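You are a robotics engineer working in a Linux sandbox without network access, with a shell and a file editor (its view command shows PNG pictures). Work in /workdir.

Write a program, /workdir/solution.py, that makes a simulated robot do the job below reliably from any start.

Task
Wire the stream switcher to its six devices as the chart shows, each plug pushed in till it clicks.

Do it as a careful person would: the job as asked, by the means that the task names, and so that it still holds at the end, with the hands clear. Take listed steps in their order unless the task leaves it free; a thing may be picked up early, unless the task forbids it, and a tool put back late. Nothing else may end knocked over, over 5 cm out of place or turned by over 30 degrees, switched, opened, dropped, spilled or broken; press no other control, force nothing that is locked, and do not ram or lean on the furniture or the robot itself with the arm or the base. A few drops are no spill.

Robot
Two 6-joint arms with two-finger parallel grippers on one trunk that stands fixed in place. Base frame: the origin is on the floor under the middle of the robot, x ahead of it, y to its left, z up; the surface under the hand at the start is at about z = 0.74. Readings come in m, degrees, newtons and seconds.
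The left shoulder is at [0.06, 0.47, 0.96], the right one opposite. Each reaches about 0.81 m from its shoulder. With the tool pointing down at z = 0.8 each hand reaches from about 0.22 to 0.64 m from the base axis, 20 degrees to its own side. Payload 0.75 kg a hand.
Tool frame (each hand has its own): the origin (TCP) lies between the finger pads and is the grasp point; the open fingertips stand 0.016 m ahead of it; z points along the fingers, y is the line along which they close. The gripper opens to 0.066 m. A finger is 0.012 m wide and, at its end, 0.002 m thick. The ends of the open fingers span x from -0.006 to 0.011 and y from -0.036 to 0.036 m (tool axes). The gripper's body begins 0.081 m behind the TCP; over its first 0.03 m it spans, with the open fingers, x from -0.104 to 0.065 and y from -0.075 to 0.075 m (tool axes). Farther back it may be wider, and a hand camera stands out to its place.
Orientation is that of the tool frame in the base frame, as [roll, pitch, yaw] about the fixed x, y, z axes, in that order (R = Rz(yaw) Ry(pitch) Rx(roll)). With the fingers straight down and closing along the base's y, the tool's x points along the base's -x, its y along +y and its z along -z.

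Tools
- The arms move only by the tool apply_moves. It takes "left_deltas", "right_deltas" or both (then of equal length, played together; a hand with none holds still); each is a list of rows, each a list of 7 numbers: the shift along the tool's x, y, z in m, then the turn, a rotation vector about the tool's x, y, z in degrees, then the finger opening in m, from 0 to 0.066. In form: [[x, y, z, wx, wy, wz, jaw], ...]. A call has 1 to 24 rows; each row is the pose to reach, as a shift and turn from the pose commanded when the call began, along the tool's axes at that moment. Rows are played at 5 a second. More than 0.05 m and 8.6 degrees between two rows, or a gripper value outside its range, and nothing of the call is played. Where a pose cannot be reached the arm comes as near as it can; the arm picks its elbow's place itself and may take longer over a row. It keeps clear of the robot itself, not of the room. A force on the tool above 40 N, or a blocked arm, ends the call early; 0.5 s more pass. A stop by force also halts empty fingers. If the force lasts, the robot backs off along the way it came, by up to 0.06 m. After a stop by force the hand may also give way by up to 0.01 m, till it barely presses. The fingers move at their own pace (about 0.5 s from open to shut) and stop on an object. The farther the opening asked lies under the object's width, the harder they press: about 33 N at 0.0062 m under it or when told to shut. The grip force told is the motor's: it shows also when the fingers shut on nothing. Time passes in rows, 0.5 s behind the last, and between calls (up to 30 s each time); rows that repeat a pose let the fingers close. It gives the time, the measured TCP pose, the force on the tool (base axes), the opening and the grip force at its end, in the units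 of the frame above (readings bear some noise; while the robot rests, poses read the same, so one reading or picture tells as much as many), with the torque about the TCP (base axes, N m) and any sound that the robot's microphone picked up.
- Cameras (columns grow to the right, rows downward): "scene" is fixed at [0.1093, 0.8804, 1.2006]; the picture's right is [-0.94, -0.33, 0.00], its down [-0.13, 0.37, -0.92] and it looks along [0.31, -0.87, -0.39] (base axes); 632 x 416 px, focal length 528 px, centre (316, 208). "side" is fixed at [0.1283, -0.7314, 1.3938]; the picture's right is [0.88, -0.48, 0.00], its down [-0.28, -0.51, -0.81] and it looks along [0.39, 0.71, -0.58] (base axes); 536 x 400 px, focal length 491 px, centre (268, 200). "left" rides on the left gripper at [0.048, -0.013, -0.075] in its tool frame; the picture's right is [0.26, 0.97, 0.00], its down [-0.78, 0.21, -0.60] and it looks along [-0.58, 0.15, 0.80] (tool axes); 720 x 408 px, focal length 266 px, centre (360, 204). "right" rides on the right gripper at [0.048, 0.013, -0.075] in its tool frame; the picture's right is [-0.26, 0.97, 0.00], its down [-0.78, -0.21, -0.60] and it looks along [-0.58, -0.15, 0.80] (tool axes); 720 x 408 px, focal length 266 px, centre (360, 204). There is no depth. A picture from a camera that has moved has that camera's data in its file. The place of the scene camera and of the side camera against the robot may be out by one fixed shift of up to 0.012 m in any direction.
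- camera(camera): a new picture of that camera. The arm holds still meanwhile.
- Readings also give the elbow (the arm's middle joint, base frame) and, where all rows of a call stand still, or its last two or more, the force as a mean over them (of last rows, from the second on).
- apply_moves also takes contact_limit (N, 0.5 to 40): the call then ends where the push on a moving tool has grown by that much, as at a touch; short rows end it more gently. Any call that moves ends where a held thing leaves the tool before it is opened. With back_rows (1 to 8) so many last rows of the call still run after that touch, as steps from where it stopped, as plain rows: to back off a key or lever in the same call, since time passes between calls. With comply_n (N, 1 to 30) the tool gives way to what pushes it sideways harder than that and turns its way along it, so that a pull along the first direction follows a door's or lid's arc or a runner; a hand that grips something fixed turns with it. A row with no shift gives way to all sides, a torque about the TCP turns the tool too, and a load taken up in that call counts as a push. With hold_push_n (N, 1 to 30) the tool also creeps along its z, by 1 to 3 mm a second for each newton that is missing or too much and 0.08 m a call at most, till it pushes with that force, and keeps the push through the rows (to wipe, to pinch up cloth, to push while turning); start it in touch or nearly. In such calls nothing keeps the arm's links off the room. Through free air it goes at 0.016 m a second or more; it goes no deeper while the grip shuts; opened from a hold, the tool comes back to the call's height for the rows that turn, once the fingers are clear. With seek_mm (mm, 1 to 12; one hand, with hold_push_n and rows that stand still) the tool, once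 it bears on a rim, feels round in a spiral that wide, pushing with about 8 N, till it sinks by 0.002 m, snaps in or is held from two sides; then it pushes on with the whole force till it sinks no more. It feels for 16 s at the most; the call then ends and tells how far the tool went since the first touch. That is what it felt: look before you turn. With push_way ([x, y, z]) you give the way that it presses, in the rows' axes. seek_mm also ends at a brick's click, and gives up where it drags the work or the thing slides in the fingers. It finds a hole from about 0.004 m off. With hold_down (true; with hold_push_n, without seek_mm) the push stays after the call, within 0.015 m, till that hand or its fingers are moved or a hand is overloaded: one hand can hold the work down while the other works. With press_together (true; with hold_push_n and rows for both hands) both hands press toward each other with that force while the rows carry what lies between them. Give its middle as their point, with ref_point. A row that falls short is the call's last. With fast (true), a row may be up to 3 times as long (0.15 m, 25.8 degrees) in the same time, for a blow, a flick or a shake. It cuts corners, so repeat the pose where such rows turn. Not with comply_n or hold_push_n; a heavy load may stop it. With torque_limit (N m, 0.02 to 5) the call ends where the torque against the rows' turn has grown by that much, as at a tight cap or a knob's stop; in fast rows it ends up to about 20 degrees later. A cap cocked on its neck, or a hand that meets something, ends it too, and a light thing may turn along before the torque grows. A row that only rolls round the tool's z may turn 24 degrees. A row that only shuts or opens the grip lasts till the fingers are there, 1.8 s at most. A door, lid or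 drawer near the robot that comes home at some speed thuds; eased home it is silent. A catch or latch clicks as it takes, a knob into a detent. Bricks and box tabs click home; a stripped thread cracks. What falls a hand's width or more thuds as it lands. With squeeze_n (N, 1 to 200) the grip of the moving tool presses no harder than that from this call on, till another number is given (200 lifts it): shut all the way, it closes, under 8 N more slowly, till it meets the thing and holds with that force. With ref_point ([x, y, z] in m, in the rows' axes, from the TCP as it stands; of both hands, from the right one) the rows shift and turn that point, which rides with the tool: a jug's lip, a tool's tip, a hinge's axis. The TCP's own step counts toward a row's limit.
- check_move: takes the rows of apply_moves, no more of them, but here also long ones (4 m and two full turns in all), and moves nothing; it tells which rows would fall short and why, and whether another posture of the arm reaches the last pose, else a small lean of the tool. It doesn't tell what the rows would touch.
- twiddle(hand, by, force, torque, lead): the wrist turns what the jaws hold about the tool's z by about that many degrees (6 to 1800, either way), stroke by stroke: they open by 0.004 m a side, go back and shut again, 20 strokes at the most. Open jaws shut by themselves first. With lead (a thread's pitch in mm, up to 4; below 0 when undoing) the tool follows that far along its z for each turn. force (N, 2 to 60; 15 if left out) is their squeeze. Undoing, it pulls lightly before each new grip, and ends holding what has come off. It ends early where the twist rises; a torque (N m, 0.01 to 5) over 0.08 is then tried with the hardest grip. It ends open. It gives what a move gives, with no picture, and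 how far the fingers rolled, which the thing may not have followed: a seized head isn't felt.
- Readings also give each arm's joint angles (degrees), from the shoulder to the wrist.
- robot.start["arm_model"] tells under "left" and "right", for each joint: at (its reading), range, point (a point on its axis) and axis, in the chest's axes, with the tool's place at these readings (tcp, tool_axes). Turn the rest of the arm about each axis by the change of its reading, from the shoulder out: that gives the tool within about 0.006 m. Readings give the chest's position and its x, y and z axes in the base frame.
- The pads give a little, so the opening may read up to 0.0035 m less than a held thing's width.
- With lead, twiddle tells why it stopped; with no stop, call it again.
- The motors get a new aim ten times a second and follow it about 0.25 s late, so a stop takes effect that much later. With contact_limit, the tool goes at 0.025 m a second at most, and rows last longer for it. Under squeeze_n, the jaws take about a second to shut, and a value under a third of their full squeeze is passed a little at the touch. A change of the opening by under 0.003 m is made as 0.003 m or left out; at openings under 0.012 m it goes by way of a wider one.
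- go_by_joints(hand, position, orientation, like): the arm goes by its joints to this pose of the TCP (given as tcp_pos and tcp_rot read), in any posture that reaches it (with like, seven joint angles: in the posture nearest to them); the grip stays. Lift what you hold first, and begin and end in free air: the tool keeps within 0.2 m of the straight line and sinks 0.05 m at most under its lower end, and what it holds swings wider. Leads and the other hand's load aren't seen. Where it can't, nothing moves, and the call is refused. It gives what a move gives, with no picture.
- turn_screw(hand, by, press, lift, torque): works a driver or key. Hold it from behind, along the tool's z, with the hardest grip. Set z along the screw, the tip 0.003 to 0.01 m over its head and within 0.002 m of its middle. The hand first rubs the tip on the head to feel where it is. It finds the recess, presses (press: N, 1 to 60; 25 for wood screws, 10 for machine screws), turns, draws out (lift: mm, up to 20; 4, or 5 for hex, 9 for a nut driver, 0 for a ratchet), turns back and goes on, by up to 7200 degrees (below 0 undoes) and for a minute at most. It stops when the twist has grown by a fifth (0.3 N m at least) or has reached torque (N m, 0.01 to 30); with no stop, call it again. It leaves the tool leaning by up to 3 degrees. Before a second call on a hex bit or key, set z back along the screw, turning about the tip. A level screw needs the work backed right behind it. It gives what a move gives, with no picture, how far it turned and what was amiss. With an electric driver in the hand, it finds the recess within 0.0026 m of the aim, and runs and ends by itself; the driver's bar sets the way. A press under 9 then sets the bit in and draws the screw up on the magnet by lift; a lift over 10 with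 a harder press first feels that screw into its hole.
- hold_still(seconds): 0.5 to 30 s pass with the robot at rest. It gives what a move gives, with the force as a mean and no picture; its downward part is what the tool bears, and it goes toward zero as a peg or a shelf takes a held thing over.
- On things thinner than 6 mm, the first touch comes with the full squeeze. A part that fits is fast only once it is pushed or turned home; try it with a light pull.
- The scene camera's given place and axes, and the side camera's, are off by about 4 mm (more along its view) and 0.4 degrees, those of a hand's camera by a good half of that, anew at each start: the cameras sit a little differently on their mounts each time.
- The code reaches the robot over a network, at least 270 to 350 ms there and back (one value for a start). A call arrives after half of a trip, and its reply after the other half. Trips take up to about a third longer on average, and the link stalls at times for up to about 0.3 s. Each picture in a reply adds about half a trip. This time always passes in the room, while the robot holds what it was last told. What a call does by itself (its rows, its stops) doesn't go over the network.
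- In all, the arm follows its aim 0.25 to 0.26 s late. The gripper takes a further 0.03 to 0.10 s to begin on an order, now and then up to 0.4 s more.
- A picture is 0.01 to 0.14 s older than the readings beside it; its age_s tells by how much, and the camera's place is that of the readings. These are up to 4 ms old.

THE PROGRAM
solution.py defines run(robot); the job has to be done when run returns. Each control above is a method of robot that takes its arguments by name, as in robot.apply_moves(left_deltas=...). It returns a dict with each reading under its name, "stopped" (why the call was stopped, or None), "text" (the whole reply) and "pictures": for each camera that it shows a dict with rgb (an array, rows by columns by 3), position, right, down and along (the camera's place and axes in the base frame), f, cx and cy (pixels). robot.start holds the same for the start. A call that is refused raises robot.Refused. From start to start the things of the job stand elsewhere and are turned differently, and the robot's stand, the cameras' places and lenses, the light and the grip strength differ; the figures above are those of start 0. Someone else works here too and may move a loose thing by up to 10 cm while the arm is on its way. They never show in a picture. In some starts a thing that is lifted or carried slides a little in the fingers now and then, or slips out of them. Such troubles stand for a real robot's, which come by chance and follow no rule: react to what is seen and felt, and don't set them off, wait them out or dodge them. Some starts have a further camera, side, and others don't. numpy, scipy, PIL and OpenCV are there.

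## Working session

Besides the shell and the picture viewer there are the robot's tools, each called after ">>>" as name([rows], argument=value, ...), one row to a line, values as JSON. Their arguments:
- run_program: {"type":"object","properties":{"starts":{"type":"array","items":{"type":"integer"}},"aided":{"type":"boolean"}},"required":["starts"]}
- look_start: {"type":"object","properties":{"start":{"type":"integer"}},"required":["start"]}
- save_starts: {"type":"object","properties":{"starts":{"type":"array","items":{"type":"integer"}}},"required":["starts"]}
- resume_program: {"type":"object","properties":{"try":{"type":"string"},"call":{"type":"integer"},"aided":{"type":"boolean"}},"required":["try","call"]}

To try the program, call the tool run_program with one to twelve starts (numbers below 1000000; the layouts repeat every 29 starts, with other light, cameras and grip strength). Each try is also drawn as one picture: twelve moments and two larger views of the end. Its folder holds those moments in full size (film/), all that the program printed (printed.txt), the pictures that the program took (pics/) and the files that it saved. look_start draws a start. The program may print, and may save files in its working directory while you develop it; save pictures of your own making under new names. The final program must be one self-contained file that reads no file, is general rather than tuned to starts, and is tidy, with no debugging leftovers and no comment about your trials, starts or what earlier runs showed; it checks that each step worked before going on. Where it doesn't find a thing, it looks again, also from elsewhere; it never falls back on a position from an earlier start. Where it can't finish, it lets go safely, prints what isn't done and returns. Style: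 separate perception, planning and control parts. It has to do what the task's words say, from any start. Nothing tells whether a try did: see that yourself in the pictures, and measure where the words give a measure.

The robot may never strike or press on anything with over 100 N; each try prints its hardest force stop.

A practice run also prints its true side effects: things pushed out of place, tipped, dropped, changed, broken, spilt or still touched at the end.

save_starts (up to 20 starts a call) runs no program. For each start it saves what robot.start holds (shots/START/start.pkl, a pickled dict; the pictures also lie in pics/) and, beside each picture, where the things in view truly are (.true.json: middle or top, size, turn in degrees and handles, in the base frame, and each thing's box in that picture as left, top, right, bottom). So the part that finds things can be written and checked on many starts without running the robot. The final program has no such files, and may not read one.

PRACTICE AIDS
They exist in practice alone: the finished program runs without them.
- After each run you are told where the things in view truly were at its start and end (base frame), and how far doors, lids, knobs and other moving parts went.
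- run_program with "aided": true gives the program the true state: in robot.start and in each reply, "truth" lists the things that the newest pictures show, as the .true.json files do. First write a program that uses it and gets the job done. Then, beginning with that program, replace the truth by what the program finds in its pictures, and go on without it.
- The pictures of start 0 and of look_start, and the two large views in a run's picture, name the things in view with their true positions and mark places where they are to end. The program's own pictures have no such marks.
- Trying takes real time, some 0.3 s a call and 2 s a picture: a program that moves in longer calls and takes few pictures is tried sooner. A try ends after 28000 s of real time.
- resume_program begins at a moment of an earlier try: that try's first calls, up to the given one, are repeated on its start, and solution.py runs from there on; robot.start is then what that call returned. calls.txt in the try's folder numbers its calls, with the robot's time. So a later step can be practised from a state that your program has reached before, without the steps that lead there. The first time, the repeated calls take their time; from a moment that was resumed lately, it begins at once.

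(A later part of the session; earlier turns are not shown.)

```bash
cd /workdir && cat src/p6*.py src/p7*.py
```

```text
# ---------------------------------------------------------------- planning: grips

Grip = namedtuple("Grip", "hand lean back")

PINCH = MM * np.array([3.5, 0, 11])
FINGER_END = MM * np.array([8.4, 0, 16.5])
HAND_BODY = np.array(list(product(np.linspace(-0.104, 0.065, 8), (-0.075, 0, 0.075), (-0.081,))))
FINGER_FRONTS = MM * np.array([(x, side * y, z) for x, y, z in ((-2.5, 15, 17), (-11, 23, -3), (-20, 30, -23))
                               for side in (1, -1)])
LEANS = np.arange(10, 47, 3) * DEG
BEST_LEAN = 31 * DEG
# Distances from a plug's front at which it can be held, with what each costs. By its boot it can only be dragged.
BACKS = {18 * MM: 0, 24 * MM: 0.7, 12 * MM: 1, 28 * MM: 2}
BY_BOOT = (BODY + BOOT - 1) * MM
GRIPS = [Grip(*grip) for grip in product(HANDS, LEANS, BACKS)]
CARRY_HEIGHT = TABLE + 55 * MM


def tool_at(x, y, z, lean=0.0, heading=0.0):
    return level((x, y, z), heading) @ leaning(lean)


def grip_pose(colour, grip):
    """The tool in the frame of a plug that it holds, with its fingers ending just over the plug's underside."""
    turn = leaning(grip.lean)
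    height = -CHART[colour].body[2] * MM / 2 + 1.5 * MM - place(turn, FINGER_END)[2]
    return frame((-grip.back - place(turn, PINCH)[0], 0, height)) @ turn


def hover_pose(pose, distance):
    return pose @ frame((0, 0, -distance))


def reach_margin(survey, hand, pose):
    """How far the joints are from their limits and the wrist from lying straight; below 0 if out of reach."""
    chain = survey.chains[hand]
    joints, miss = survey.joints_for(hand, pose, chain.posture(pose))
    if miss > 0.5 * MM or abs(joints[5]) > 155 * DEG:
        return -1.0
    return min(chain.slack(joints), joints[4] - 9 * DEG)


def is_clear(survey, pose):
    """Whether the hand stays over the table, the plugged-in leads and the boxes, and its fingers before the boxes."""
    body, fingers = place(pose, HAND_BODY), place(pose, FINGER_FRONTS)
    behind = body[:, 0] - survey.fronts(body[:, 1])
    heights = np.select([behind > 0.025, behind > -0.008, behind > -0.06], [0.13, 0.058, 0.035], 0.015)
    return (body[:, 2] > TABLE + heights).all() and (fingers[:, 0] < survey.fronts(fingers[:, 1]) - 2 * MM).all()


def pose_cost(survey, hand, pose):
    margin = reach_margin(survey, hand, pose) if is_clear(survey, pose) else -1
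    return np.inf if margin < 0 else 3 * max(0, 1 - margin / (6 * DEG)) ** 2


def grip_cost(grip):
    return BACKS.get(grip.back, 0) + ((grip.lean - BEST_LEAN) / (14 * DEG)) ** 2


def pick_cost(survey, plug, grip):
    pose = flattened(plug).pose @ grip_pose(plug.colour, grip)
    cost = pose_cost(survey, grip.hand, pose)
    return cost if np.isinf(cost) else max(cost, pose_cost(survey, grip.hand, hover_pose(pose, 0.05)))


def finite(costs):
    return {key: cost for key, cost in costs.items() if np.isfinite(cost)}


def plugging_costs(survey, box, colour):
    """The grips with which a plug can be pushed home in a box that may yet slide back, with their costs."""
    costs = {}
    for grip in GRIPS:
        home, before, behind = (survey.socket(box, colour) @ frame((x, 0, 0)) @ grip_pose(colour, grip)
                                for x in (0, -0.05, 0.015))
        cost = pose_cost(survey, grip.hand, home)
        if np.isfinite(cost):
            costs[grip] = (cost + grip_cost(grip) + pose_cost(survey, grip.hand, before)
                           + 2 * np.clip(1 - reach_margin(survey, grip.hand, behind) / (3 * DEG), 0, 3))
    return finite(costs)


def taken(obstacles, plug, along, across):
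    """What the plan of obstacles holds on a grid in a plug's frame."""
    grid = np.dstack([*np.meshgrid(along, across), np.zeros((len(across), len(along)))])
    return sample(obstacles, Plan.cells(place(flattened(plug).pose, grid)))


def finger_room(obstacles, plug, back):
    """The cost of what lies in the fingers' way, and the best gap to leave beside the plug."""
    half, along = body_width(plug.colour) / 2, np.arange(-12, 7) * MM - back
    options = []
    for gap, cost in ((7 * MM, 0), (4 * MM, 0.3), (2 * MM, 1)):
        strip = half + np.arange(1.5 * MM, gap + 3.5 * MM, MM)
        options.append((cost + taken(obstacles, plug, along, np.r_[strip, -strip]).sum() / 12, gap))
    return min(options)


def pull_distance(obstacles, plug, back):
    """How far a plug has to be drawn back to come out from under the cords that cross it."""
    along = np.arange(-back, tip_length(plug.colour), MM)
    crossed = taken(obstacles, plug, along, np.arange(-3, 4) * MM).mean(0) > 0.4
    return along[-1] - along[crossed][0] + 5 * MM if crossed.sum() > 2 else 0.0


def view_over(survey, hand, x, y, height=0.17, lean=0.0):
    """A pose in reach from which the hand's camera looks down on a place."""
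    x = np.clip(x - 0.05, 0.26, survey.part("switcher")[0] - 0.12 + 0.14 * lean)
    while reach_margin(survey, hand, tool_at(x, y, TABLE + height, lean)) < 3 * DEG and SIDE[hand] * y < 0.3:
        x, y = x - 0.004, y + SIDE[hand] * 0.01
    return tool_at(x, y, TABLE + height, lean)


# ---------------------------------------------------------------- planning: where the leads go

# A plug is taken with a grip, with a gap beside it, drawn back by a pull and brought to a box or a spot.
# With neither, it is only dragged.
Step = namedtuple("Step", "plug grip gap pull box spot")


def cord_path(survey, colour):
    """Points (x, y) along which a lead will lie once both its plugs are in."""
    sockets = [survey.socket(box, colour) for box in ("switcher", CHART[colour].device)]
    first, second = (place(socket, np.outer(np.linspace(0, -BODY - BOOT, 6), (MM, 0, 0)))[:, :2] for socket in sockets)
    chord, share = second[-1] - first[-1], np.linspace(0, 1, 50)[:, None]
    depth = np.sqrt(3 / 16 * max((CORD * MM) ** 2 - chord @ chord, 0))
    return np.vstack([first, first[-1] + share * chord - 4 * share * (1 - share) * [depth, 0], second])


def is_within(path, plug):
    return path[:, 1].min() < middle_of(plug)[1] < path[:, 1].max()


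def is_endangered(path, plug, margin=0.0):
    """Whether a lead that comes to lie along a path would cover a plug or sweep over it."""
    points = place(plug.pose, np.outer(np.linspace(-BODY * MM, tip_length(plug.colour), 6), (1, 0, 0)))[:, :2]
    if length(points[:, None] - path).min() < body_width(plug.colour) / 2 + 0.014 + margin:
        return True
    bow = path[6:-6][np.argsort(path[6:-6, 1])]
    return is_within(path, plug) and points[0, 0] < np.interp(points[0, 1], bow[:, 1], bow[:, 0])


def lead_order(table, colours):
    """The order of some leads in which the fewest loose plugs get under cords, least of all taut ones."""
    harm = {}
    for first, later in permutations(colours, 2):
        path = cord_path(table.survey, first)
        tautness = np.ptp(path[:, 1]) / (CORD * MM)
        harm[first, later] = sum(is_endangered(path, plug) + is_within(path, plug) * (0.2 + 4 * tautness ** 4)
                                 for plug in table.loose[later]) + 10 * (table.wanted(later) < table.wanted(first))
    return min(permutations(colours), key=lambda order: sum(harm[pair] for pair in combinations(order, 2)))


def moves_of(table, colour):
    """A lead's loose plugs with their boxes, in the best order: short ways first, and none past the other plug."""
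    plugs = sorted(table.loose[colour], key=lambda plug: -middle_of(plug)[1])

    def cost(move):
        start, end = middle_of(move[0])[1], table.survey.socket(move[1], colour)[1, 3]
        return abs(end - start) + any((middle_of(plug)[1] - start) * (end - middle_of(plug)[1]) > 0 for plug in plugs)

    boxes = table.open_sockets(colour)
    return sorted((zip if len(plugs) == len(boxes) else product)(plugs, boxes), key=cost)


class Handling:
    """Works out how one loose plug can be taken, and where it can be laid down."""

    def __init__(self, table, plug, failed=()):
        """Grips like those that failed before are avoided."""
        self.table, self.survey, self.plug, self.failed = table, table.survey, plug, failed
        self.obstacles = table.obstacles(plug)
        self.rooms = {back: finger_room(self.obstacles, plug, back) for back in (*BACKS, BY_BOOT)}
        self.picks = self.costs(GRIPS)

    def costs(self, grips):
        return finite({grip: pick_cost(self.survey, self.plug, grip) + self.rooms[grip.back][0]
                       + sum(0.9 for old in self.failed if old.back == grip.back and abs(old.lean - grip.lean) < 4 * DEG)
                       for grip in grips})

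    def step(self, grip, box=None, spot=None):
        return Step(self.plug, grip, self.rooms[grip.back][1], pull_distance(self.obstacles, self.plug, grip.back), box, spot)

    def drag(self):
        """Drawing the plug back by its boot, if that is much easier than taking it by its body."""
        drags = self.costs(Grip(hand, lean, BY_BOOT) for hand, lean in product(HANDS, LEANS))
        grip = min(drags, key=lambda grip: drags[grip] + grip_cost(grip) / 4, default=None)
        if grip is None or drags[grip] + 5 > min(self.picks.values(), default=np.inf):
            return None
        return self.step(grip)._replace(pull=0.05)

    def to_socket(self, box):
        """The next step toward a socket: straight there, or to a spot where a better grip can take over."""
        pushes = plugging_costs(self.survey, box, self.plug.colour)
        drag = self.drag()
        if drag or not self.picks or not pushes:
            return drag
        direct = {grip: self.picks[grip] + pushes[grip] for grip in self.picks if grip in pushes}
        grip = min(direct, key=direct.get, default=None)
        if grip is None or direct[grip] > min(self.picks.values()) + min(pushes.values()) + 4:
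            ends = middle_of(self.plug)[1], self.survey.socket(box, self.plug.colour)[1, 3]
            spots = free_spots(self.table, self.plug, min(ends) - 0.05, max(ends) + 0.05, (0.05, 0.07, 0.09, 0.11, 0.13))
            relay = self.to_spot(spots, sorted(pushes, key=pushes.get)[:2])
            if relay:
                return relay
        return grip and self.step(grip, box)

    def aside(self, paths):
        """The step to a spot near by that is safe from the first of some paths, and if possible from all."""
        y = middle_of(self.plug)[1]
        others = np.array([middle_of(other)[1] for other in self.table.plugs() if other is not self.plug])
        spots = [(cost + sum(is_endangered(path, spot) for path in paths)
                  + 1.5 * ((others - y) * (spot.pose[1, 3] - others) > 0).sum(), spot)
                 for cost, spot in free_spots(self.table, self.plug, y - 0.084, y + 0.085, (0.015, 0.03, 0.045, 0.06))
                 if not is_endangered(paths[0], spot, 5 * MM)]
        return self.to_spot([spot for spot in spots if spot[0] < 4],
                            [Grip(hand, lean * DEG, 18 * MM) for hand, lean in product(HANDS, (31, 40))])

    def to_spot(self, spots, takers):
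        """The step to the cheapest of some spots at which one of some grips can take the plug on."""
        firsts = sorted(self.picks, key=lambda grip: self.picks[grip] + grip_cost(grip) / 2)
        firsts = [grip for k, grip in enumerate(firsts) if all(grip[:2] != other[:2] for other in firsts[:k])]
        for _, spot in sorted(spots, key=lambda entry: entry[0]):
            if any(pick_cost(self.survey, shifted(spot, frame((0, -0.015 * SIDE[grip.hand], 0))), grip) < 1 for grip in takers):
                for grip in firsts:
                    if pick_cost(self.survey, spot, grip) < 2:
                        return self.step(grip, spot=spot)
        return None


def free_spots(table, plug, low, high, distances):
    """Spots between two sideways places, with the tip some distances before the boxes, each with its cost."""
    obstacles, spots = table.obstacles(plug, own_cord=False), []
    along = np.arange(-(BODY + BOOT) * MM, tip_length(plug.colour), 2 * MM)
    for y, distance in product(np.arange(low, high, 0.012), distances):
        spot = lying(plug.colour, table.survey.fronts(y + np.array([-0.03, 0, 0.03])).min() - tip_length(plug.colour) - distance, y, 0)
        load = taken(obstacles, spot, along, np.arange(-24, 25, 2) * MM).mean()
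        spots.append((30 * load + 5 * abs(y - middle_of(plug)[1]) + 8 * abs(distance - np.median(distances)), spot))
    return spots


# ---------------------------------------------------------------- control: one arm

OPEN = 0.066


class Setback(Exception):
    """A step did not work out; the job goes on from a new look."""


class Stopped(Setback):
    """The robot ended a move early."""


class Arm:
    """Moves one hand to true poses, making up for its readings' errors and its joints' friction."""

    # A joint sags by so much per metre of lever, and sticks till its aim leads it by so much more.
    SAG = np.array([0, 2.15, 2.15, 3, 3.3, 0]) * DEG
    FRICTION = np.array([0.26, 0.69, 0.5, 0.28, 0.18, 0.42]) * DEG
    STIFFNESS = np.array([72, 140, 220, 70, 45, 10])

    def __init__(self, rig, hand):
        self.rig, self.hand, self.survey = rig, hand, rig.survey
        self.chain = rig.survey.chains[hand]
        self.aim, self.jaw = self.read_pose, self.opening
        self.held = self.grasped = None

    @property
    def joints(self):
        return self.chain.blend(np.radians(self.rig.reply[self.hand + "_joint angles"]), self.read_pose)

    @property
    def read_pose(self):
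        return read_pose(self.rig.reply, self.hand)

    @property
    def opening(self):
        return self.rig.reply[self.hand + "_gripper_width"]

    @property
    def force(self):
        return np.array(self.rig.reply[self.hand + "_contact_force"])

    @property
    def pose(self):
        return self.survey.tool(self.hand, self.joints, self.read_pose)

    def joints_for(self, goal, near=None):
        return self.survey.joints_for(self.hand, goal, self.joints if near is None else near)[0]

    def sag(self, joints):
        return self.SAG * self.chain.jacobian(joints)[1][2]

    def relax(self):
        """Note that a stop has made the motors hold the arm where it is."""
        self.aim = self.chain.forward(self.joints + self.sag(self.joints))

    def play(self, aims):
        """Send poses to the motors, 24 at a time."""
        for first in range(0, len(aims), 24):
            steps = [untwist(inverse(self.aim) @ aim) for aim in aims[first:first + 24]]
            rows = [[*step[:3], *np.degrees(step[3:]), self.jaw] for step in steps]
            reply = self.rig.call("apply_moves", **{self.hand + "_deltas": np.array(rows).tolist()})
            self.aim = aims[first:first + 24][-1]
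            if reply["stopped"]:
                self.relax()
                raise Stopped(reply["stopped"])

    def led(self, target, way, lead):
        """The aim that brings the joints to a target when they come to it by a given way."""
        lead = np.where(way > 0.04 * DEG, np.maximum(lead, self.FRICTION), lead)
        lead = np.where(way < -0.04 * DEG, np.minimum(lead, -self.FRICTION), lead)
        return self.chain.forward(target + self.sag(target) + lead)

    def pressing(self, goal, way, force=np.zeros(3), point=np.zeros(3)):
        """The aim at which the tool, come to a goal along a way, presses with a force at a point of its own."""
        target = self.joints_for(goal)
        turns = target - self.joints_for(frame(-0.01 * way) @ goal, target)
        jacobian = self.chain.jacobian(target)[1]
        torques = jacobian.T @ np.r_[force, np.cross(goal[:3, :3] @ point, force)]
        lead = self.FRICTION * np.tanh(turns / (0.15 * DEG)) + torques / self.STIFFNESS
        return self.chain.forward(target + self.sag(target) + lead)

    def move(self, *goals, pace=0.03, jaw=None):
        """Go along straight lines through true poses."""
        self.jaw = self.jaw if jaw is None else jaw
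        aims = [self.aim]
        for start, goal in zip([self.pose, *goals], goals):
            joints = self.joints_for(goal, self.chain.posture(goal))
            way = joints - self.joints_for(toward(goal, start, 0.01), joints)
            aims += between(aims[-1], self.led(joints, way, np.zeros(6)), pace)
        self.play(aims[1:])

    def settle(self, goal, along, tolerances, rounds=4):
        """Nudge the hand till its pinch is at its place for a goal, within tolerances along a frame's axes."""
        for done in range(rounds + 1):
            miss = (place(self.pose, PINCH) - place(goal, PINCH)) @ along[:3, :3]
            if (abs(miss) < tolerances).all() or done == rounds:
                return abs(miss / tolerances).max()
            joints, target = self.joints, self.joints_for(goal)
            lead = self.chain.solve(self.aim, joints)[0] - joints - self.sag(target)
            lead = np.clip(lead, -2.5 * self.FRICTION, 2.5 * self.FRICTION)
            self.play(between(self.aim, self.led(target, target - joints, lead), 0.012))

    def grip(self, jaw):
        self.jaw = jaw
        self.play([self.aim])

    def anchor(self, goal):
        """Go to a true pose in free air by an absolute order, after which the aim is known for sure."""
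        target = self.joints_for(goal, self.chain.posture(goal))
        aim, like = self.chain.forward(target), np.zeros(7)
        like[self.chain.moving] = np.degrees(target)
        angles = Rotation.from_matrix(aim[:3, :3]).as_euler("xyz", degrees=True)
        try:
            reply = self.rig.call("go_by_joints", hand=self.hand, position=aim[:3, 3].tolist(),
                                  orientation=angles.tolist(), like=like.tolist())
        except self.rig.robot.Refused:
            self.move(goal)
            return
        self.aim = aim
        if reply["stopped"]:
            self.relax()

    def look(self, box=None, moves=((0, 0, 0),)):
        """Take a picture and learn from it about all boxes, or about one that may have made one of some moves."""
        picture = self.rig.call("camera", camera=self.hand)["pictures"][self.hand]
        sight, survey = Sight(self.hand, picture, self.joints, self.opening), self.survey
        survey.begin(sight)
        fingers = sight.hidden
        if self.held:
            self.held, slid = fit_held(sight, survey.mount(self.hand), self.grasped)
            self.grasped = self.held if slid else self.grasped
            pose = inverse(survey.mount(self.hand)) @ self.held.pose
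            sight.hidden = fingers | sight.cover(plug_pieces(self.held.colour), pose, 4)
        sight.hidden = sight.hidden | sight.other_leads(None) | survey.filled_mask(sight)
        if box:
            travel = np.abs(moves).max()
            share = survey.follow(sight, box, moves, (0.8 * MM + travel / 6, 0.5 * MM + travel / 6, 0.4 * DEG + 5 * travel))
            sight.fits = {box: share if share > 0.85 else survey.refind(sight, box, max(0.88, share + 0.1)) or share}
        else:
            sight.fits = survey.update(sight) if self.hand in survey.locked else {}
        sight.hidden = fingers
        return sight


class Rig:
    """The robot, its newest readings, what it has heard and what is known of the room."""

    def __init__(self, robot):
        self.robot, self.reply = robot, robot.start
        start = robot.start
        mounts = {hand: inverse(read_pose(start, hand)) @ Sight(hand, start["pictures"][hand], None, 0).read_pose
                  for hand in HANDS}
        self.survey = Survey({hand: Chain(start, hand) for hand in HANDS}, mounts)
        self.arms = {hand: Arm(self, hand) for hand in HANDS}
        self.heard = Counter()

    def call(self, control, **arguments):
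        reply = getattr(self.robot, control)(**arguments)
        if "left_tcp_pos" in reply:
            self.reply = reply
        sounds = str(reply.get("heard"))
        self.heard.update(click="snap" in sounds or "click" in sounds, pop="pop" in sounds)
        return reply


def read_pose(reply, hand):
    turn = Rotation.from_euler("xyz", reply[hand + "_tcp_rot"], degrees=True)
    return frame(reply[hand + "_tcp_pos"], turn.as_rotvec())
```

```bash
cd /workdir && cat src/p8*.py
```

```text
# ---------------------------------------------------------------- control: handling a plug

def on_table(plug):
    """The level pose at which a plug is taken from the table; it may lie on a cord."""
    flat = flattened(plug)
    rise = middle_of(plug)[2] - middle_of(flat)[2]
    return raised(flat.pose, rise * (rise > 2 * MM))


def in_socket(plug):
    return level((*plug.pose[:2, 3], SOCKET_HEIGHT), heading_of(plug.pose))


def sight_plug(arm, plug):
    """A closer look at a plug that lies before the fingers."""
    sight = arm.look()
    camera = arm.survey.camera(sight)
    seen = fit_plug(sight, camera, plug._replace(blur=0), NEW_VIEW)
    if seen.share < 0.8:
        seen = max(seen, fit_plug(sight, camera, plug._replace(blur=0), GUESSED, (16, 10, 6, 3, 2)), key=merit)
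    if seen.share < 0.55 or seen.seen < 0.3 or abs(untwist(inverse(plug.pose) @ seen.pose)[5]) > 25 * DEG:
        raise Setback("the plug is not where it was seen")
    return seen


def holds(arm, colour):
    return -3.5 * MM < arm.opening - body_width(colour) < 1.5 * MM


def check_grip(arm, colour):
    if not holds(arm, colour):
        raise Setback("the fingers do not hold the plug by its sides")


def close_in(arm, step, resting):
    """Bring the fingers round a plug, looking twice on the way, and shut them; returns the plug as last seen."""
    plug, width = step.plug, body_width(step.plug.colour)
    hold, across = grip_pose(plug.colour, step.grip), np.clip(step.gap - MM, MM, 2 * MM)
    arm.move(raised(hover_pose(resting(plug) @ hold, 0.045), 0.015), jaw=width + 2 * max(step.gap, 7 * MM))
    plug = sight_plug(arm, plug)
    arm.move(hover_pose(resting(plug) @ hold, 0.02), pace=0.015, jaw=width + 2 * step.gap)
    plug = sight_plug(arm, plug)
    pose = resting(plug)
    arm.settle(hover_pose(pose @ hold, 0.016), pose, [4 * MM, across, 5 * MM])
    if arm.settle(pose @ hold, pose, [2.5 * MM, across, 1.2 * MM]) > 3:
        raise Setback("something keeps the fingers from the plug")
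    arm.grip(0.0)
    return plug


def grasp(arm, step, resting=on_table):
    """Take hold of a plug's body and find how it sits in the fingers."""
    plug = close_in(arm, step, resting)
    check_grip(arm, plug.colour)
    sight = arm.look()
    held = fit_grasped(sight, arm.survey.mount(arm.hand), arm.survey.tool_in(sight), plug)
    if held.share < 0.5:
        raise Setback("the plug cannot be made out in the fingers")
    arm.held = arm.grasped = held


def drag(arm, step):
    """Draw a plug by its boot over the table, away from the boxes."""
    way = flattened(close_in(arm, step, on_table)).pose[:3, 0] + [0.8, 0, 0]
    arm.move(raised(frame(-step.pull * way / length(way)) @ arm.pose, 3 * MM), pace=0.012)


def lift(arm, pull):
    """Draw the held plug back from under the cords, raise it a little and see that none has come along."""
    low, back = raised(arm.pose, 3 * MM), -flattened(shifted(arm.held, arm.pose)).pose[:3, 0]
    for distance in (pull, 0.025, 0.025):
        drawn = frame(distance * back) @ low
        arm.move(low, drawn, raised(drawn, 0.022), pace=0.012)
        check_grip(arm, arm.held.colour)
        if not lies_over(arm.look(), arm.survey.mount(arm.hand), arm.held):
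            break
        low = drawn


def carry(arm, goal):
    """Bring the held plug over a pose, at carrying height and well in front of the boxes."""
    start, held = arm.pose @ arm.held.pose, arm.held
    front = arm.survey.fronts(np.linspace(start[1, 3], goal[1, 3], 20)).min() - tip_length(held.colour) - 0.025
    up, over = (level((min(pose[0, 3], front), pose[1, 3], CARRY_HEIGHT), heading_of(pose)) for pose in (start, goal))
    arm.move(*[pose @ inverse(held.pose) for pose in (up, over)], pace=0.02)
    check_grip(arm, held.colour)


def lower(arm, spot):
    goal = spot.pose @ inverse(arm.held.pose)
    arm.move(raised(goal, 0.012), pace=0.015)
    arm.settle(raised(goal, MM), spot.pose, [5 * MM, 5 * MM, 1.5 * MM], 2)


def lay_down(arm, spot):
    carry(arm, spot.pose)
    arm.look()
    lower(arm, spot)


def let_go(arm):
    """Open the fingers a little, draw them back along their length and rise clear of everything."""
    arm.held = None
    for _ in range(3):
        with suppress(Stopped):
            if arm.jaw == 0 or arm.opening < arm.jaw - 3 * MM:
                arm.grip(min(OPEN, max(arm.opening, 0.012) + 0.012))
            if arm.pose[2, 3] < TABLE + 0.13:
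                arm.play(between(arm.aim, hover_pose(arm.aim, 0.04), 0.012))
                arm.jaw = OPEN
                back = np.clip(arm.pose[0, 3] - arm.survey.part("switcher")[0] + 0.1, 0, 0.04)
                arm.play(between(arm.aim, frame((-back, 0, TABLE + 0.15 - arm.pose[2, 3])) @ arm.aim, 0.03))
            return


class Plugging:
    """Guides the held plug into a socket and pushes it home. Offsets are those of its tip in the socket's frame."""

    SIDEWAYS = np.array([0, 1, 1, 0.6, 0.6, 0.6])
    ALONG = np.eye(6)[0]
    SWAY = DEG * np.array([(0, 0, 1), (1, 0, 0), (0, 0, -1), (-1, 0, 0), (0, 0, 0)])
    # Heights tried in turn, since the tip's height is the least sure of all.
    HEIGHTS = MM * np.array([0, 0, 1, -1, 1.9, -1.9])

    def __init__(self, arm, box):
        self.arm, self.box, self.colour = arm, box, arm.held.colour
        self.bias = np.zeros(6)
        self.unseen = np.zeros(2)
        self.clicks = arm.rig.heard["click"]

    @property
    def socket(self):
        return self.arm.survey.socket(self.box, self.colour)

    @property
    def offset(self):
        return untwist(inverse(self.socket) @ self.arm.pose @ tip_of(self.arm.held))

    @property
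    def clicked(self):
        return self.arm.rig.heard["click"] > self.clicks

    def tool_for(self, offset):
        return self.socket @ twist(offset) @ inverse(tip_of(self.arm.held))

    def aim(self, offset, force=0.0, way=1):
        axis = self.socket[:3, 0]
        return self.arm.pressing(self.tool_for(offset + self.bias), way * axis, force * axis, self.arm.held.pose[:3, 3])

    def watch(self):
        """Look at the plug and at the box, which may have gone along with its unseen travel; tells if both were seen."""
        check_grip(self.arm, self.colour)
        ahead, aside = self.unseen
        moves = [np.r_[self.socket[:2, :2] @ move, 0]
                 for move in product(np.linspace(0, ahead, 1 + int(abs(ahead) / (3 * MM) + 0.7)),
                                     (0, aside) if abs(aside) > 2 * MM else (0,))]
        seen = self.arm.look(self.box, moves).fits[self.box] > 0
        if seen:
            self.unseen = np.zeros(2)
        return seen and self.arm.held.share > 0.4

    def stand_off(self):
        """Hold the plug back, up and aside, where the camera sees the socket well."""
        arm = self.arm
        for aside in (12, -12):
            arm.move(self.tool_for(MM * np.array([-25, SIDE[arm.hand] * aside, 18, 0, 0, 0])), pace=0.02)
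            if self.watch():
                break
        else:
            raise Setback("the plug or its socket cannot be made out")
        home = self.tool_for(tip_length(self.colour) * self.ALONG)
        if reach_margin(arm.survey, arm.hand, home) < -2 * DEG or not is_clear(arm.survey, frame((-2 * MM, 0, 5 * MM)) @ home):
            raise Setback("the plug cannot be pushed home with this grip")

    def line_up(self, wanted):
        """Come straight at the socket and stop just before it, till the tip is where it is wanted."""
        arm = self.arm
        for done, gain in enumerate((0.8, 0.6, 0.5, 0.4, 0.4)):
            back, near = self.aim(wanted - 12 * MM * self.ALONG, way=-1), self.aim(wanted - 3.5 * MM * self.ALONG)
            arm.play(between(arm.aim, back, 0.008) + between(back, near, 0.004) + [near])
            self.bias -= gain * (self.offset - wanted) * self.SIDEWAYS
            if done == 0:
                self.watch()
            miss = self.offset - wanted
            if length(miss[1:3]) < 0.9 * MM and length(miss[3:]) < 1.2 * DEG:
                return
        if length(miss[1:3]) > 3 * MM:
            raise Setback("something holds the plug off its socket")

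    def press(self, offset, force, pace, sway):
        """One step of pushing; returns how far the plug went."""
        arm = self.arm
        before, reading, goal = self.offset, length(arm.force), self.aim(offset, force)
        try:
            arm.play(between(arm.aim, goal, pace) + [goal @ frame(turn=turn) for turn in self.SWAY] * sway)
        finally:
            gone = (self.offset - before)[:2]
            self.unseen += max(gone[0], 0), gone[1]
        if reading > 25 and length(arm.force) < 0.3 * reading and not self.clicked:
            arm.relax()
            raise Stopped("the robot has let off the push")
        return gone[0]

    def push(self, wanted, most=40):
        """Push ever harder, but hard only once the tip is surely inside, till the plug clicks or will not go on."""
        force, strained, inside = 0, 0, False
        ahead = max(2 * MM, self.offset[0] + MM)
        with suppress(Stopped):
            for step in range(70):
                gone = self.press(np.r_[ahead, wanted[1:]], force, 0.006 if step else 0.0015, strained > 0)
                check_grip(self.arm, self.colour)
                if not self.clicked and self.unseen[0] > (6 if inside else 1 if force < 9 else 0.3) * MM:
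                    self.watch()
                offset = self.offset
                depth, astray = offset[0] - self.unseen[0], offset[1:3] - wanted[1:3]
                if self.clicked or depth < 1.5 * MM and length(astray) > 2.2 * MM:
                    break
                if depth > 3 * MM and not inside:
                    inside, wanted = True, np.r_[0, wanted[1:3] + np.clip(astray, -1.2 * MM, 1.2 * MM), 0, 0, 0]
                ahead = offset[0] + (2 if gone > MM and force < 5 else 1) * MM
                if gone < 0.8 * MM and length(self.arm.force) > 35:
                    strained += 1
                elif gone < 0.8 * MM:
                    force += 2
                if strained > 4 or force > (most if inside else 18 if depth > 0.8 * MM else 10):
                    break
        self.ease()

    def ease(self):
        """Take the push off without drawing the plug back; a plug that has clicked tells where its box is."""
        arm, survey = self.arm, self.arm.survey
        if length(arm.force) > 8:
            axis = self.socket[:3, 0]
            with suppress(Stopped):
                arm.play(between(arm.aim, arm.pressing(arm.pose, axis * 0.01, axis), 0.02))
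        shift = self.offset[:2] - [tip_length(self.colour), 0]
        if self.clicked:
            moved = self.socket[:2, :2] @ (shift * (abs(shift) > 2.5 * MM))
            survey.estimate = survey.loosened(self.box, (2 * MM, 1.5 * MM, 2 * DEG), survey.part(self.box) + [*moved, 0])

    def withdraw(self):
        """Draw the tip back from the socket; tells whether it came out rather than taking the box along."""
        start = self.offset
        self.arm.play(between(self.arm.aim, self.aim(start * [0, 1, 1, 0, 0, 0] - 12 * MM * self.ALONG, way=-1), 0.005))
        self.watch()
        return self.offset[0] < 0

    def run(self):
        """Returns once the plug is in its socket, clicked or not; a deep one is never pulled out, lest the box come along."""
        carry(self.arm, self.socket @ frame((-tip_length(self.colour) - 0.025, 0, 0)))
        self.arm.look()
        clearly_seen, blocked = None, []
        for height in self.HEIGHTS:
            if clearly_seen is None or self.unseen.any() or length(self.socket[:2, 3] - clearly_seen) > 2.5 * MM:
                self.stand_off()
                clearly_seen = self.socket[:2, 3]
            # A tip that meets the plate early is farther from the camera, and so lower, than it seems.
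            wanted = np.array([0, 0, height * (-1 if sum(blocked[:2]) > 2 * MM else 1), 0, 0, 0])
            self.line_up(wanted)
            self.push(wanted)
            blocked.append(self.offset[0] - self.unseen[0])
            if self.clicked or self.offset[0] > 0.55 * tip_length(self.colour) or not self.withdraw():
                return
        raise Setback("the plug does not go in")

    def finish(self):
        """Push on a plug that is in its socket already; tells whether it is home."""
        self.watch()
        self.push(np.clip(self.offset, -2 * MM, 2 * MM) * [0, 1, 1, 0, 0, 0], 26)
        return self.clicked or self.watch() and self.offset[0] > tip_length(self.colour) - 1.5 * MM
```

```bash
cd /workdir && cat src/p9*.py dev/hooks.py dev/lib.py dev/sum.sh dev/mk.sh
```

```text
# ---------------------------------------------------------------- the job

class Scout:
    """Moves the hands' cameras about to find the boxes and the plugs, with one arm out at a time."""

    # Views of the row of boxes: sideways place, height over the table, lean and heading (degrees).
    ROW_VIEWS = ((0.10, 0.16, 20, 0), (0.21, 0.16, 20, 0), (0.33, 0.16, 12, 0), (0.22, 0.12, 30, -15),
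                 (0.12, 0.11, 38, 10))
    MORE_ROW_VIEWS = ((0.44, 0.15, 8, 0), (0.27, 0.13, 20, 0), (0.38, 0.13, 10, -10), (0.05, 0.13, 35, 0))

    def __init__(self, rig, table):
        self.rig, self.survey, self.table = rig, rig.survey, table
        self.busy = None

    def park(self, hand):
        self.rig.arms[hand].anchor(tool_at(0.30, SIDE[hand] * 0.33, TABLE + 0.24))

    def arm(self, hand):
        """One arm to work with; the other gets out of its way."""
        if self.busy not in (None, hand):
            self.park(self.busy)
        self.busy = hand
        return self.rig.arms[hand]

    def over(self, x, y, hand=None, height=0.17):
        """An arm brought to where its camera looks down on a place."""
        arm = self.arm(hand or (self.busy if abs(y) < 0.03 else "left" if y > 0 else "right"))
        arm.anchor(view_over(self.survey, arm.hand, x, y, height))
        return arm

    def view_table(self, x, y, hand=None, height=0.17):
        self.table.update(self.over(x, y, hand, height).look())

    def view_row(self, hand, views):
        arm, survey = self.arm(hand), self.survey
        for y, height, lean, heading in views:
            x = min(0.46, survey.part("switcher")[0] - 0.07) if survey.known else 0.45
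            with suppress(Stopped):
                arm.move(tool_at(x, SIDE[hand] * y, TABLE + height, lean * DEG, SIDE[hand] * heading * DEG), jaw=0.0)
            sight = arm.look()
            if hand in survey.locked or survey.lock(sight):
                survey.discover(sight, [box for box in BOXES if box not in survey.known])
        with suppress(Stopped):
            arm.move(raised(arm.pose, 0.04), jaw=OPEN)

    def look_round(self):
        """Find the boxes and the plugs; tells whether both arms have their bearings."""
        survey = self.survey
        for hand, arm in self.rig.arms.items():
            self.park(hand)
            survey.fit_fingers(arm.look())
        for hand in HANDS:
            self.view_row(hand, self.ROW_VIEWS)
            if hand not in survey.locked:
                self.view_row(hand, self.MORE_ROW_VIEWS)
            if hand in survey.locked:
                x, y, _ = survey.part("switcher")
                for aside in np.arange(0.06, SIDE[hand] * y + 0.46, 0.15):
                    self.view_table(x - 0.09, SIDE[hand] * aside, hand)
        for hand, shift in product(reversed(HANDS), (0, 0.03)):
            if len(survey.known) < len(BOXES) or hand not in survey.locked:
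                self.view_row(hand, np.add(self.MORE_ROW_VIEWS, (shift, shift / 2, 0, 0)))
        return len(survey.locked) == len(HANDS)

    def search(self, colour, near, attempt):
        """Look for a lead's missing plugs, beginning near a place; tells whether all are found."""
        x, y, _ = self.survey.part("switcher")
        views = [(x - distance, y + aside + 0.04 * (attempt % 3))
                 for distance, aside in product((0.07, 0.18), np.arange(-0.48, 0.45, 0.12))]
        for view in sorted(views, key=lambda view: length(view - near)):
            self.view_table(*view, None, (0.17, 0.13)[attempt % 2])
            if len(self.table.loose[colour]) == self.table.wanted(colour):
                return True
        return False

    def view_socket(self, box, colour):
        """The plug in a socket, or None; and whether the socket is seen to be open."""
        x, y = self.survey.socket(box, colour)[:2, 3]
        arm = self.over(x, y)
        for lean, aside in ((20, 0), (12, 0.025), (28, -0.025)):
            arm.move(view_over(self.survey, arm.hand, x - 0.02, y + aside, 0.115, lean * DEG))
            plug, is_open = seat_of(self.survey, arm.look(), box, colour)
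            if plug or is_open:
                break
        return plug, is_open


class Job:
    """Plugs in one lead after another, then looks at every socket."""

    # After so many setbacks a lead waits for the others; after three times as many it is given up.
    PATIENCE = 4

    def __init__(self, robot):
        self.rig = Rig(robot)
        self.survey, self.table = self.rig.survey, Table(self.rig.survey)
        self.scout = Scout(self.rig, self.table)
        self.home, self.doubtful, self.unchecked = set(), set(), set()
        self.setbacks, self.presses, self.cleared = Counter(), Counter(), Counter()
        self.failed_grips = {colour: [] for colour in CHART}
        self.last_seen = {colour: np.array([0.42, 0.0]) for colour in CHART}

    def arm_for(self, step):
        """The arm for a step, which leaves nothing on the table or in the sockets sure."""
        self.table.fresh, self.unchecked = [], set(self.survey.filled)
        if step.grip.hand != self.scout.busy:
            self.scout.over(*middle_of(step.plug)[:2], step.grip.hand)
        return self.scout.arm(step.grip.hand)

    def perform(self, step):
        arm, colour = self.arm_for(step), step.plug.colour
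        try:
            if not (step.box or step.spot):
                self.setbacks[colour] += 0.5
                drag(arm, step)
                return
            grasp(arm, step)
            lift(arm, step.pull)
            self.table.forget(step.plug)
            if step.spot:
                self.setbacks[colour] += 0.25
                lay_down(arm, step.spot)
                self.table.loose[colour].append(step.spot)
            else:
                plugging = Plugging(arm, step.box)
                plugging.run()
                self.note_plugged((step.box, colour), plugging.clicked)
        except Setback as setback:
            self.setbacks[colour] += 1
            self.failed_grips[colour].append(step.grip)
            self.recover(arm, step, isinstance(setback, Stopped))
        finally:
            let_go(arm)

    def note_plugged(self, socket, clicked):
        self.survey.filled.add(socket)
        self.unchecked.add(socket)
        (self.home if clicked else self.doubtful).add(socket)

    def recover(self, arm, step, snagged):
        """Lay down a plug that is still held: on a free spot near by or, if it is caught, where it is."""
        if arm.held is None:
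            return
        plug = shifted(arm.held, arm.pose)
        spot, (x, y, _) = flattened(plug), middle_of(plug)
        self.table.forget(step.plug)
        if not holds(arm, plug.colour):
            if step.box and length(tip_of(plug)[:3, 3] - self.survey.socket(step.box, plug.colour)[:3, 3]) < 0.035:
                self.note_plugged((step.box, plug.colour), False)
                self.last_seen[plug.colour] = np.array([x, y])
                return
        else:
            with suppress(Setback):
                if not snagged:
                    spot = min(free_spots(self.table, plug, y - 0.048, y + 0.05, (0.04, 0.06, 0.08)), key=lambda entry: entry[0])[1]
                    carry(arm, spot.pose)
                elif tip_of(plug)[0, 3] > self.survey.fronts(y) - 0.015:
                    spot = shifted(spot, frame((self.survey.fronts(y) - 0.025 - tip_of(plug)[0, 3], 0, 0)))
                lower(arm, spot)
        self.table.loose[plug.colour].append(spot)

    def check(self, socket):
        """Look at a plug that should be home; push it on if it is not, and note it if it is out."""
        box, colour = socket
        plug, is_open = self.scout.view_socket(box, colour)
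        if plug is None:
            if is_open or socket not in self.home:
                self.survey.filled.discard(socket)
                self.home.discard(socket)
                self.last_seen[colour] = self.survey.socket(box, colour)[:2, 3] - [0.04, 0]
                self.setbacks[colour] += 1
            return
        if place(inverse(self.survey.socket(box, colour)), plug.pose[:3, 3])[0] < -3 * MM:
            self.home.discard(socket)
        if socket not in self.home and self.presses[socket] < 4:
            self.presses[socket] += 1
            self.doubtful.add(socket)
            self.press_home(plug, box)

    def press_home(self, plug, box):
        pushes = plugging_costs(self.survey, box, plug.colour)
        if not pushes:
            return
        step = Step(plug, min(pushes, key=pushes.get), 5 * MM, 0, box, None)
        arm = self.arm_for(step)
        try:
            grasp(arm, step, in_socket)
            if Plugging(arm, box).finish():
                self.home.add((box, plug.colour))
        finally:
            let_go(arm)

    def work_on(self, colour, later):
        """One step for a lead: find its plugs, clear the way of its cord, or bring a plug on."""
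        table = self.table
        if len(table.loose[colour]) < table.wanted(colour):
            if not self.scout.search(colour, self.last_seen[colour], int(self.setbacks[colour])):
                self.setbacks[colour] += 2
        paths = [cord_path(self.survey, lead) for lead in (colour, *later)]
        others = [plug for plug in table.plugs()
                  if plug.colour in later and self.cleared[colour, plug.colour] < 3 and is_endangered(paths[0], plug, 0.02)]
        stale = [plug for plug in table.loose[colour] + others if not table.is_fresh(plug)]
        if stale:
            plug = min(stale, key=lambda plug: abs(middle_of(plug)[1] - self.rig.arms[self.scout.busy].pose[1, 3]))
            self.last_seen[plug.colour] = middle_of(plug)[:2]
            self.scout.view_table(*middle_of(plug)[:2])
            if not table.is_fresh(plug):
                table.forget(plug)
            return
        for plug in others:
            if is_endangered(paths[0], plug):
                self.cleared[colour, plug.colour] += 1
                step = Handling(table, plug).aside(paths[:1 + later.index(plug.colour)])
                if step:
                    return self.perform(step)
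        for plug, box in moves_of(table, colour):
            step = Handling(table, plug, self.failed_grips[colour]).to_socket(box)
            if step:
                return self.perform(step)
        self.setbacks[colour] += 2
        table.fresh = []

    def advance(self):
        """Do the next thing that is due; tells whether there was any."""
        if self.rig.heard.pop("pop", 0):
            self.doubtful |= self.survey.filled
        rounds = {colour: self.setbacks[colour] // self.PATIENCE for colour, lead in CHART.items()
                  if self.table.wanted(colour) and lead.device in self.survey.known}
        colours = [colour for colour in rounds if rounds[colour] == min(*rounds.values(), 2)]
        due = self.doubtful or not colours and self.unchecked
        with suppress(Setback):
            if due:
                here = self.rig.arms[self.scout.busy].pose[1, 3]
                socket = min(due, key=lambda socket: abs(self.survey.socket(*socket)[1, 3] - here))
                self.doubtful.discard(socket)
                self.unchecked.discard(socket)
                self.check(socket)
            elif colours:
                first, *later = lead_order(self.table, colours)
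                self.work_on(first, later)
            else:
                return False
        return True

    def run(self):
        try:
            if self.scout.look_round():
                for _ in range(500):
                    if not self.advance():
                        break
        finally:
            for hand, arm in self.rig.arms.items():
                let_go(arm)
                with suppress(Setback):
                    self.scout.park(hand)
            for box, colour in SOCKETS:
                if (box, colour) not in self.home:
                    print(f"Not done: the {colour} lead is not clicked into the {box}.")


def run(robot):
    Job(robot).run()

# ---- dev hooks
import pickle as _pk, traceback as _tb, time as _time
_LOG = []; _N = [0]
np.set_printoptions(precision=4, suppress=True, linewidth=200)
_DBG = open('dbg.txt', 'w')
def dbg(*a): print(*a, file=_DBG, flush=True)
def _f(T): return f"{(T[:3,3]*1e3).round(1)}{np.degrees(Rotation.from_matrix(T[:3,:3]).as_euler('xyz')).round(1)}"
def _p(p): return f"{p.colour[0]}({p.pose[0,3]*1e3:.0f},{p.pose[1,3]*1e3:.0f},{np.degrees(heading_of(p.pose)):.0f})"
def _o(o): return f"{(o[:3]*1e3).round(1)}{np.degrees(o[3:]).round(1)}"
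def _wrap(owner, name, before=None, after=None):
    old = owner[name] if isinstance(owner, dict) else getattr(owner, name)
    def new(*a, **k):
        if before: before(*a, **k)
        r = old(*a, **k)
        if after: after(r, *a, **k)
        return r
    owner.__setitem__(name, new) if isinstance(owner, dict) else setattr(owner, name, new)
def _sb(self, m): Exception.__init__(self, m); dbg('!!', f'#{_N[0]}', str(m)[:90])
Setback.__init__ = _sb
def _step(job, r): dbg(f"== #{_N[0]} {r.box or ('spot' if r.spot else 'drag')} {_p(r.plug)} z{middle_of(r.plug)[2]*1e3:.0f} s{r.plug.share:.2f} {r.grip.hand[0]} lean{np.degrees(r.grip.lean):.0f} back{r.grip.back*1e3:.0f} gap{r.gap*1e3:.0f} pull{r.pull*1e3:.0f} {_p(r.spot) if r.spot else ''}")
_wrap(Job, 'arm_for', _step)
_wrap(Job, 'work_on', lambda j, c, later: dbg('  map', ' '.join(_p(p) + ('*' if j.table.is_fresh(p) else '') for p in j.table.plugs()), '|', c, ''.join(x[0] for x in later)))
_wrap(Scout, 'search', None, lambda r, s, c, *a: dbg('!!', f'#{_N[0]}', 'search', c, r))
_wrap(Scout, 'look_round', None, lambda r, s: dbg('boxes', {b: (s.survey.part(b) * [1e3, 1e3, 57.3]).round().tolist() for b in s.survey.known}))
_wrap(Plugging, 'line_up', None, lambda r, s, w: dbg(f"   lined h{w[2]*1e3:.1f} {_o(s.offset)}"))
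_wrap(Plugging, 'press', None, lambda r, s, o, f, *a: dbg(f"    push ff{f} {_o(s.offset)} u{(s.unseen*1e3).round(1)}"))
_wrap(Plugging, 'run', None, lambda r, s: s.clicked or dbg('!!', f'#{_N[0]}', 'left in', _o(s.offset)))
_wrap(Handling, 'to_socket', None, lambda r, s, b: r or dbg('!!', f'#{_N[0]}', 'no route', _p(s.plug), len(s.picks)))
_wrap(Handling, 'aside', None, lambda r, s, b: r or dbg('!!', f'#{_N[0]}', 'no aside', _p(s.plug)))
_wrap(globals(), 'lies_over', None, lambda r, *a: r and dbg('!!', f'#{_N[0]}', 'lies over'))
def _last(): return [e for e in _LOG if e['kind'] == 'look'][-1]
def _seat(r, S, s, b, c):
    if r[0]: _last()['plugs'].append((c, inverse(S.camera(s)) @ r[0].pose))
    dbg('?? ', f'#{_N[0]}', b[:3], c[0], f"{_o(untwist(inverse(S.socket(b, c)) @ r[0].pose))} s{r[0].share:.2f} seen{r[0].seen:.2f}" if r[0] else 'none', 'OPEN' if r[1] else '')
_wrap(globals(), 'seat_of', None, _seat)
def _sp(p, arm, old): _last()['plugs'].append((p.colour, inverse(_last()['cam']) @ p.pose)); dbg(f"    sight {_f(p.pose)} s{p.share:.2f} seen{p.seen:.2f} b{p.blur:.2f} from {_f(old.pose)}")
_wrap(globals(), 'sight_plug', None, _sp)
def _gr(p, s, m, t, old): _last()['plugs'].append((p.colour, inverse(m) @ p.pose)); _last()['grasp'] = tuple(old); dbg(f"    grasped {_f(p.pose)} s{p.share:.2f} b{p.blur:.2f} sd{np.sqrt(p.doubt[4,4])/DEG:.1f} from {_f(inverse(t) @ old.pose)}")
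_wrap(globals(), 'fit_grasped', None, _gr)
_call = Rig.call
def _lcall(self, control, **a):
    _N[0] += 1
    try: r = _call(self, control, **a)
    except self.robot.Refused as e: dbg('!! refused', control, str(e)[:200]); raise
    if control == 'camera':
        if r.get('heard'): dbg('!! heard in camera', r['heard'])
        return r
    extra = [l for l in r['text'].split('\n') if not l.startswith(('left_', 'right_', 'chest', 'time', 'left joints allow', 'right joints allow', 'stops so far', 'stopped in'))]
    _LOG.append(dict(kind='call', n=_N[0], control=control, args=a, reply={k: v for k, v in r.items() if k not in ('pictures',)},
                     aim={h: x.aim for h, x in self.arms.items()}, pose={h: x.pose for h, x in self.arms.items()}))
    h = a.get('hand') or ('left' if 'left_deltas' in a else 'right')
    dbg(f"  #{_N[0]} t{r['time']:.0f} {h[0]}{control[0]} {(self.arms[h].pose[:3, 3]*1e3).round(1)} F{r[h+'_contact_force']} w{r[h+'_gripper_width']*1e3:.1f} {'STOP ' + r['stopped'][15:130] if r['stopped'] else ''} {str(extra)[:200] if extra else ''}")
    return r
Rig.call = _lcall
_look = Arm.look
def _llook(self, *a):
    before = Estimate(*[x.copy() for x in self.rig.survey.estimate]); was = self.grasped
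    s = _look(self, *a); S = self.rig.survey; s.n = _N[0]
    _LOG.append(dict(kind='look', n=_N[0], hand=s.hand, joints=s.joints, jaw=s.jaw, cam=S.camera(s), mount=S.mount(s.hand), tool=S.tool_in(s), fits=s.fits,
                     boxes={b: S.box(b) for b in S.known}, before=tuple(before), known=list(S.known), filled=set(S.filled), plugs=[], args=a))
    if self.held: _LOG[-1]['plugs'].append((self.held.colour, inverse(S.mount(s.hand)) @ self.held.pose)); _LOG[-1]['held'] = tuple(self.held); _LOG[-1]['was'] = tuple(was)
    dbg(f"  look {s.n}", {k[:3]: round(float(v), 2) for k, v in s.fits.items()}, (S.part(a[0]) * [1e3, 1e3, 57.3]).round(1) if a else '',
        f"held {_f(self.held.pose)} s{self.held.share:.2f} b{self.held.blur:.2f}{' slid' if self.held is self.grasped else ''}" if self.held else '')
    return s
Arm.look = _llook
def _upd(r, self, s):
    e = _last(); e['scan'] = True
    e['plugs'] += [(p.colour, inverse(e['cam']) @ p.pose) for p in self.plugs() if self.is_fresh(p)]
_wrap(Table, 'update', None, _upd)
_run = run
def run(robot):
    t = _time.time()
    try: _run(robot)
    except Exception: dbg(_tb.format_exc()); print("EXC", _tb.format_exc()[-300:])
    finally: _pk.dump(_LOG, open('log.pkl', 'wb')); dbg('real', round(_time.time() - t), 'cpu', round(_time.process_time()), 'calls', _N[0])
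import glob, pickle, sys, time, json
sys.path.insert(0,'/workdir/dev')
_src=''.join(open(f).read() for f in sorted(glob.glob('/workdir/src/p*.py')))
open('/tmp/_lib.py','w').write(_src)
exec(compile(_src,'/tmp/_lib.py','exec'))
from util import start, runpics, gain
from mont import mont
np.set_printoptions(precision=4,suppress=True,linewidth=200)
def new_survey(st):
    chains={h:Chain(st,h) for h in HANDS}
    mounts={h:inverse(read_pose(st,h))@Sight(h,st['pictures'][h],None,0).read_pose for h in HANDS}
    return Survey(chains,mounts)
def old_sights(run):
    return [Sight(p['hand'],p,np.radians(p['q'])[[0,1,3,4,5,6]],p['jaw']) for p in runpics(run) if p['hand'] in HANDS]
def canvas(s,k=2,g=1.3):
    return cv2.resize(gain(s.rgb,g),None,fx=k,fy=k,interpolation=cv2.INTER_CUBIC)
def dots(im,px,c,k=2):
    for p in px:
        if abs(p).max()<3000: cv2.circle(im,tuple(int(v) for v in np.round((p*k-0.5)*16)),10,c,-1,cv2.LINE_AA,4)
def draw_boxes(im,S,s,k=2):
    w=inverse(S.camera(s))
    for b in S.known:
        for o,sg in box_outlines(s,b,w@S.box(b)): dots(im,o[1],(0,255,0),k)
def surveyed(run):
    """survey on an old run; returns survey and sights with .cam"""
    st=start(int(run.split('start')[1])); S=new_survey(st); P=old_sights(run)
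    if len(P)>40:
        order=[21,45,4,5,3,2,1,0]+list(range(6,12))+[28,29,27,26,25,24]+list(range(30,36))
    else: order=range(len(P))
    for h in HANDS:
        s=Sight(h,st['pictures'][h],np.radians(st[h+'_joint angles'])[[0,1,3,4,5,6]],st[h+'_gripper_width'])
        if len(P)<=40: S.begin(s); print('fingers',S.fit_fingers(s))
    out=[]
    for rep in range(2):
      for i in order:
        s=P[i]; S.begin(s)
        if i in(21,45) and len(P)>40:
            if not rep: S.fit_fingers(s)
            S.begin(s); sh={}
        elif s.hand not in S.locked:
            if not S.lock(s): continue
            sh={}
        else: sh=S.update(s)
        if S.known: S.discover(s,[b for b in BOXES if b not in S.known])
        s.cam=S.camera(s); s.tool=S.tool_in(s); s.sh=sh; s.mount=S.mount(s.hand)
        if rep: out.append(s)
    return S,out
def load_sv(run):
    L=pickle.load(open(f'/tmp/sv_{run}.pkl','rb')); out=[]
    for d in L[:-1]:
        s=Sight(d['hand'],dict(rgb=d['rgb'],f=266.,cx=360.,cy=204.,right=[1,0,0],down=[0,1,0],along=[0,0,1],position=[0,0,0]),None,d['jaw']); s.cam=d['cam']; s.hidden=d['hidden']; s.sh=d['sh']; out.append(s)
    return out,L[-1]
def draw_plug(im,s,colour,pose,k=2,c=(0,255,255)):
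    for pc in plug_pieces(colour): dots(im,s.outline(pc,pose,3)[1],c,k)
from util import loadpic
def log(run):
    L=pickle.load(open(f'/workdir/runs/{run}/log.pkl','rb'))
    F=sorted((f for f in glob.glob(f'/workdir/runs/{run}/pics/*.png') if not f.split('/')[-1].startswith('000_') and f.endswith(('left.png','right.png'))),key=lambda f:int(f.split('/')[-1].split('_')[0]))
    for e,f in zip([e for e in L if e['kind']=='look'],F): e['file']=f; assert e['hand'] in f
    return L
def sight_of(run,e):
    s=Sight(e['hand'],loadpic(e['file']),e['joints'],e['jaw'])
    s.cam=e['cam']; s.mount=e['mount']; s.tool=e['tool']; s.sh=e['fits']; s.n=e['n']; s.boxes=e['boxes']
    s.hidden=s.cover(finger_pieces(s.jaw),inverse(s.mount),3); return s
def sights(run,dz=0):
    P=[sight_of(run,e) for e in log(run) if e["kind"]=="look"]
    for s in P: s.cam=raised(s.cam,dz)
    return P
def state_at(run,n):
    """survey as it was before the first look after call n"""
    L=[e for e in log(run) if e['kind']=='look']; S=new_survey(start(int(run.split('start')[1])%29))
    e=next(e for e in L if e['n']>=n); S.estimate=Estimate(*[x.copy() for x in e['before']]); S.known=list(e['known']); S.locked=set(HANDS)
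    return S,e
#!/bin/bash
# summary of runs; -b: only lines with trouble
python3 - "$@" <<'P'
import sys,re,glob,os
args=sys.argv[1:]; brief='-b' in args
for pat in [a for a in args if a!='-b']:
  for d in sorted(glob.glob(f'/workdir/runs/{pat}*' if '_' not in pat else f'/workdir/runs/{pat}')):
    out=[]; line=''; gaps=[]; real=''
    for l in open(d+'/dbg.txt'):
        l=l.rstrip()
        if l.startswith('=='): out.append(line); line=l[3:].replace(' s1.00','').replace(' gap7','').replace(' pull0','').replace(' back18','').replace(' lean31','')+'|'
        elif l.startswith('   lined'): line+=' '+l.split()[1].replace('.0','').replace('-0','0')
        elif 'snap' in l or 'heard: click' in l: m=re.search(r'F\[(.*?)\]',l); line+=' SNAP'+(f"{sum(float(x)**2 for x in m.group(1).split(','))**.5:.0f}" if m else '')
        elif 'pop' in l or 'thud' in l: line+=' POP' if 'pop' in l else ' THUD'
        elif l.startswith('!!'): line+=' '+re.sub(r"stopped in row \d+ \(\w+ hand\): ",'STOP ',l)[:62]
        elif l.startswith('??'):
            m=re.search(r'#(\d+) (\w+) (\w) \[ *(-?[\d.]+)',l)
            gaps.append(f"{m.group(3)}{m.group(4)}" if m else '('+' '.join(l.split()[1:])+')')
        elif l.startswith(('real','Traceback')): real+=' '+l
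    out.append(line)
    print('#####',os.path.basename(d),f"snaps {sum(o.count('SNAP') for o in out)} steps {len(out)-1}",real)
    for o in out:
        if o and (not brief or '!!' in o or 'POP' in o or 'THUD' in o or o.count(' h')>1 or 'drag' in o): print(o)
    print('  gaps',' '.join(gaps))
P
#!/bin/bash
cd /workdir; cat src/p*.py $1 dev/hooks.py > solution.py; python3 -m py_compile solution.py
```

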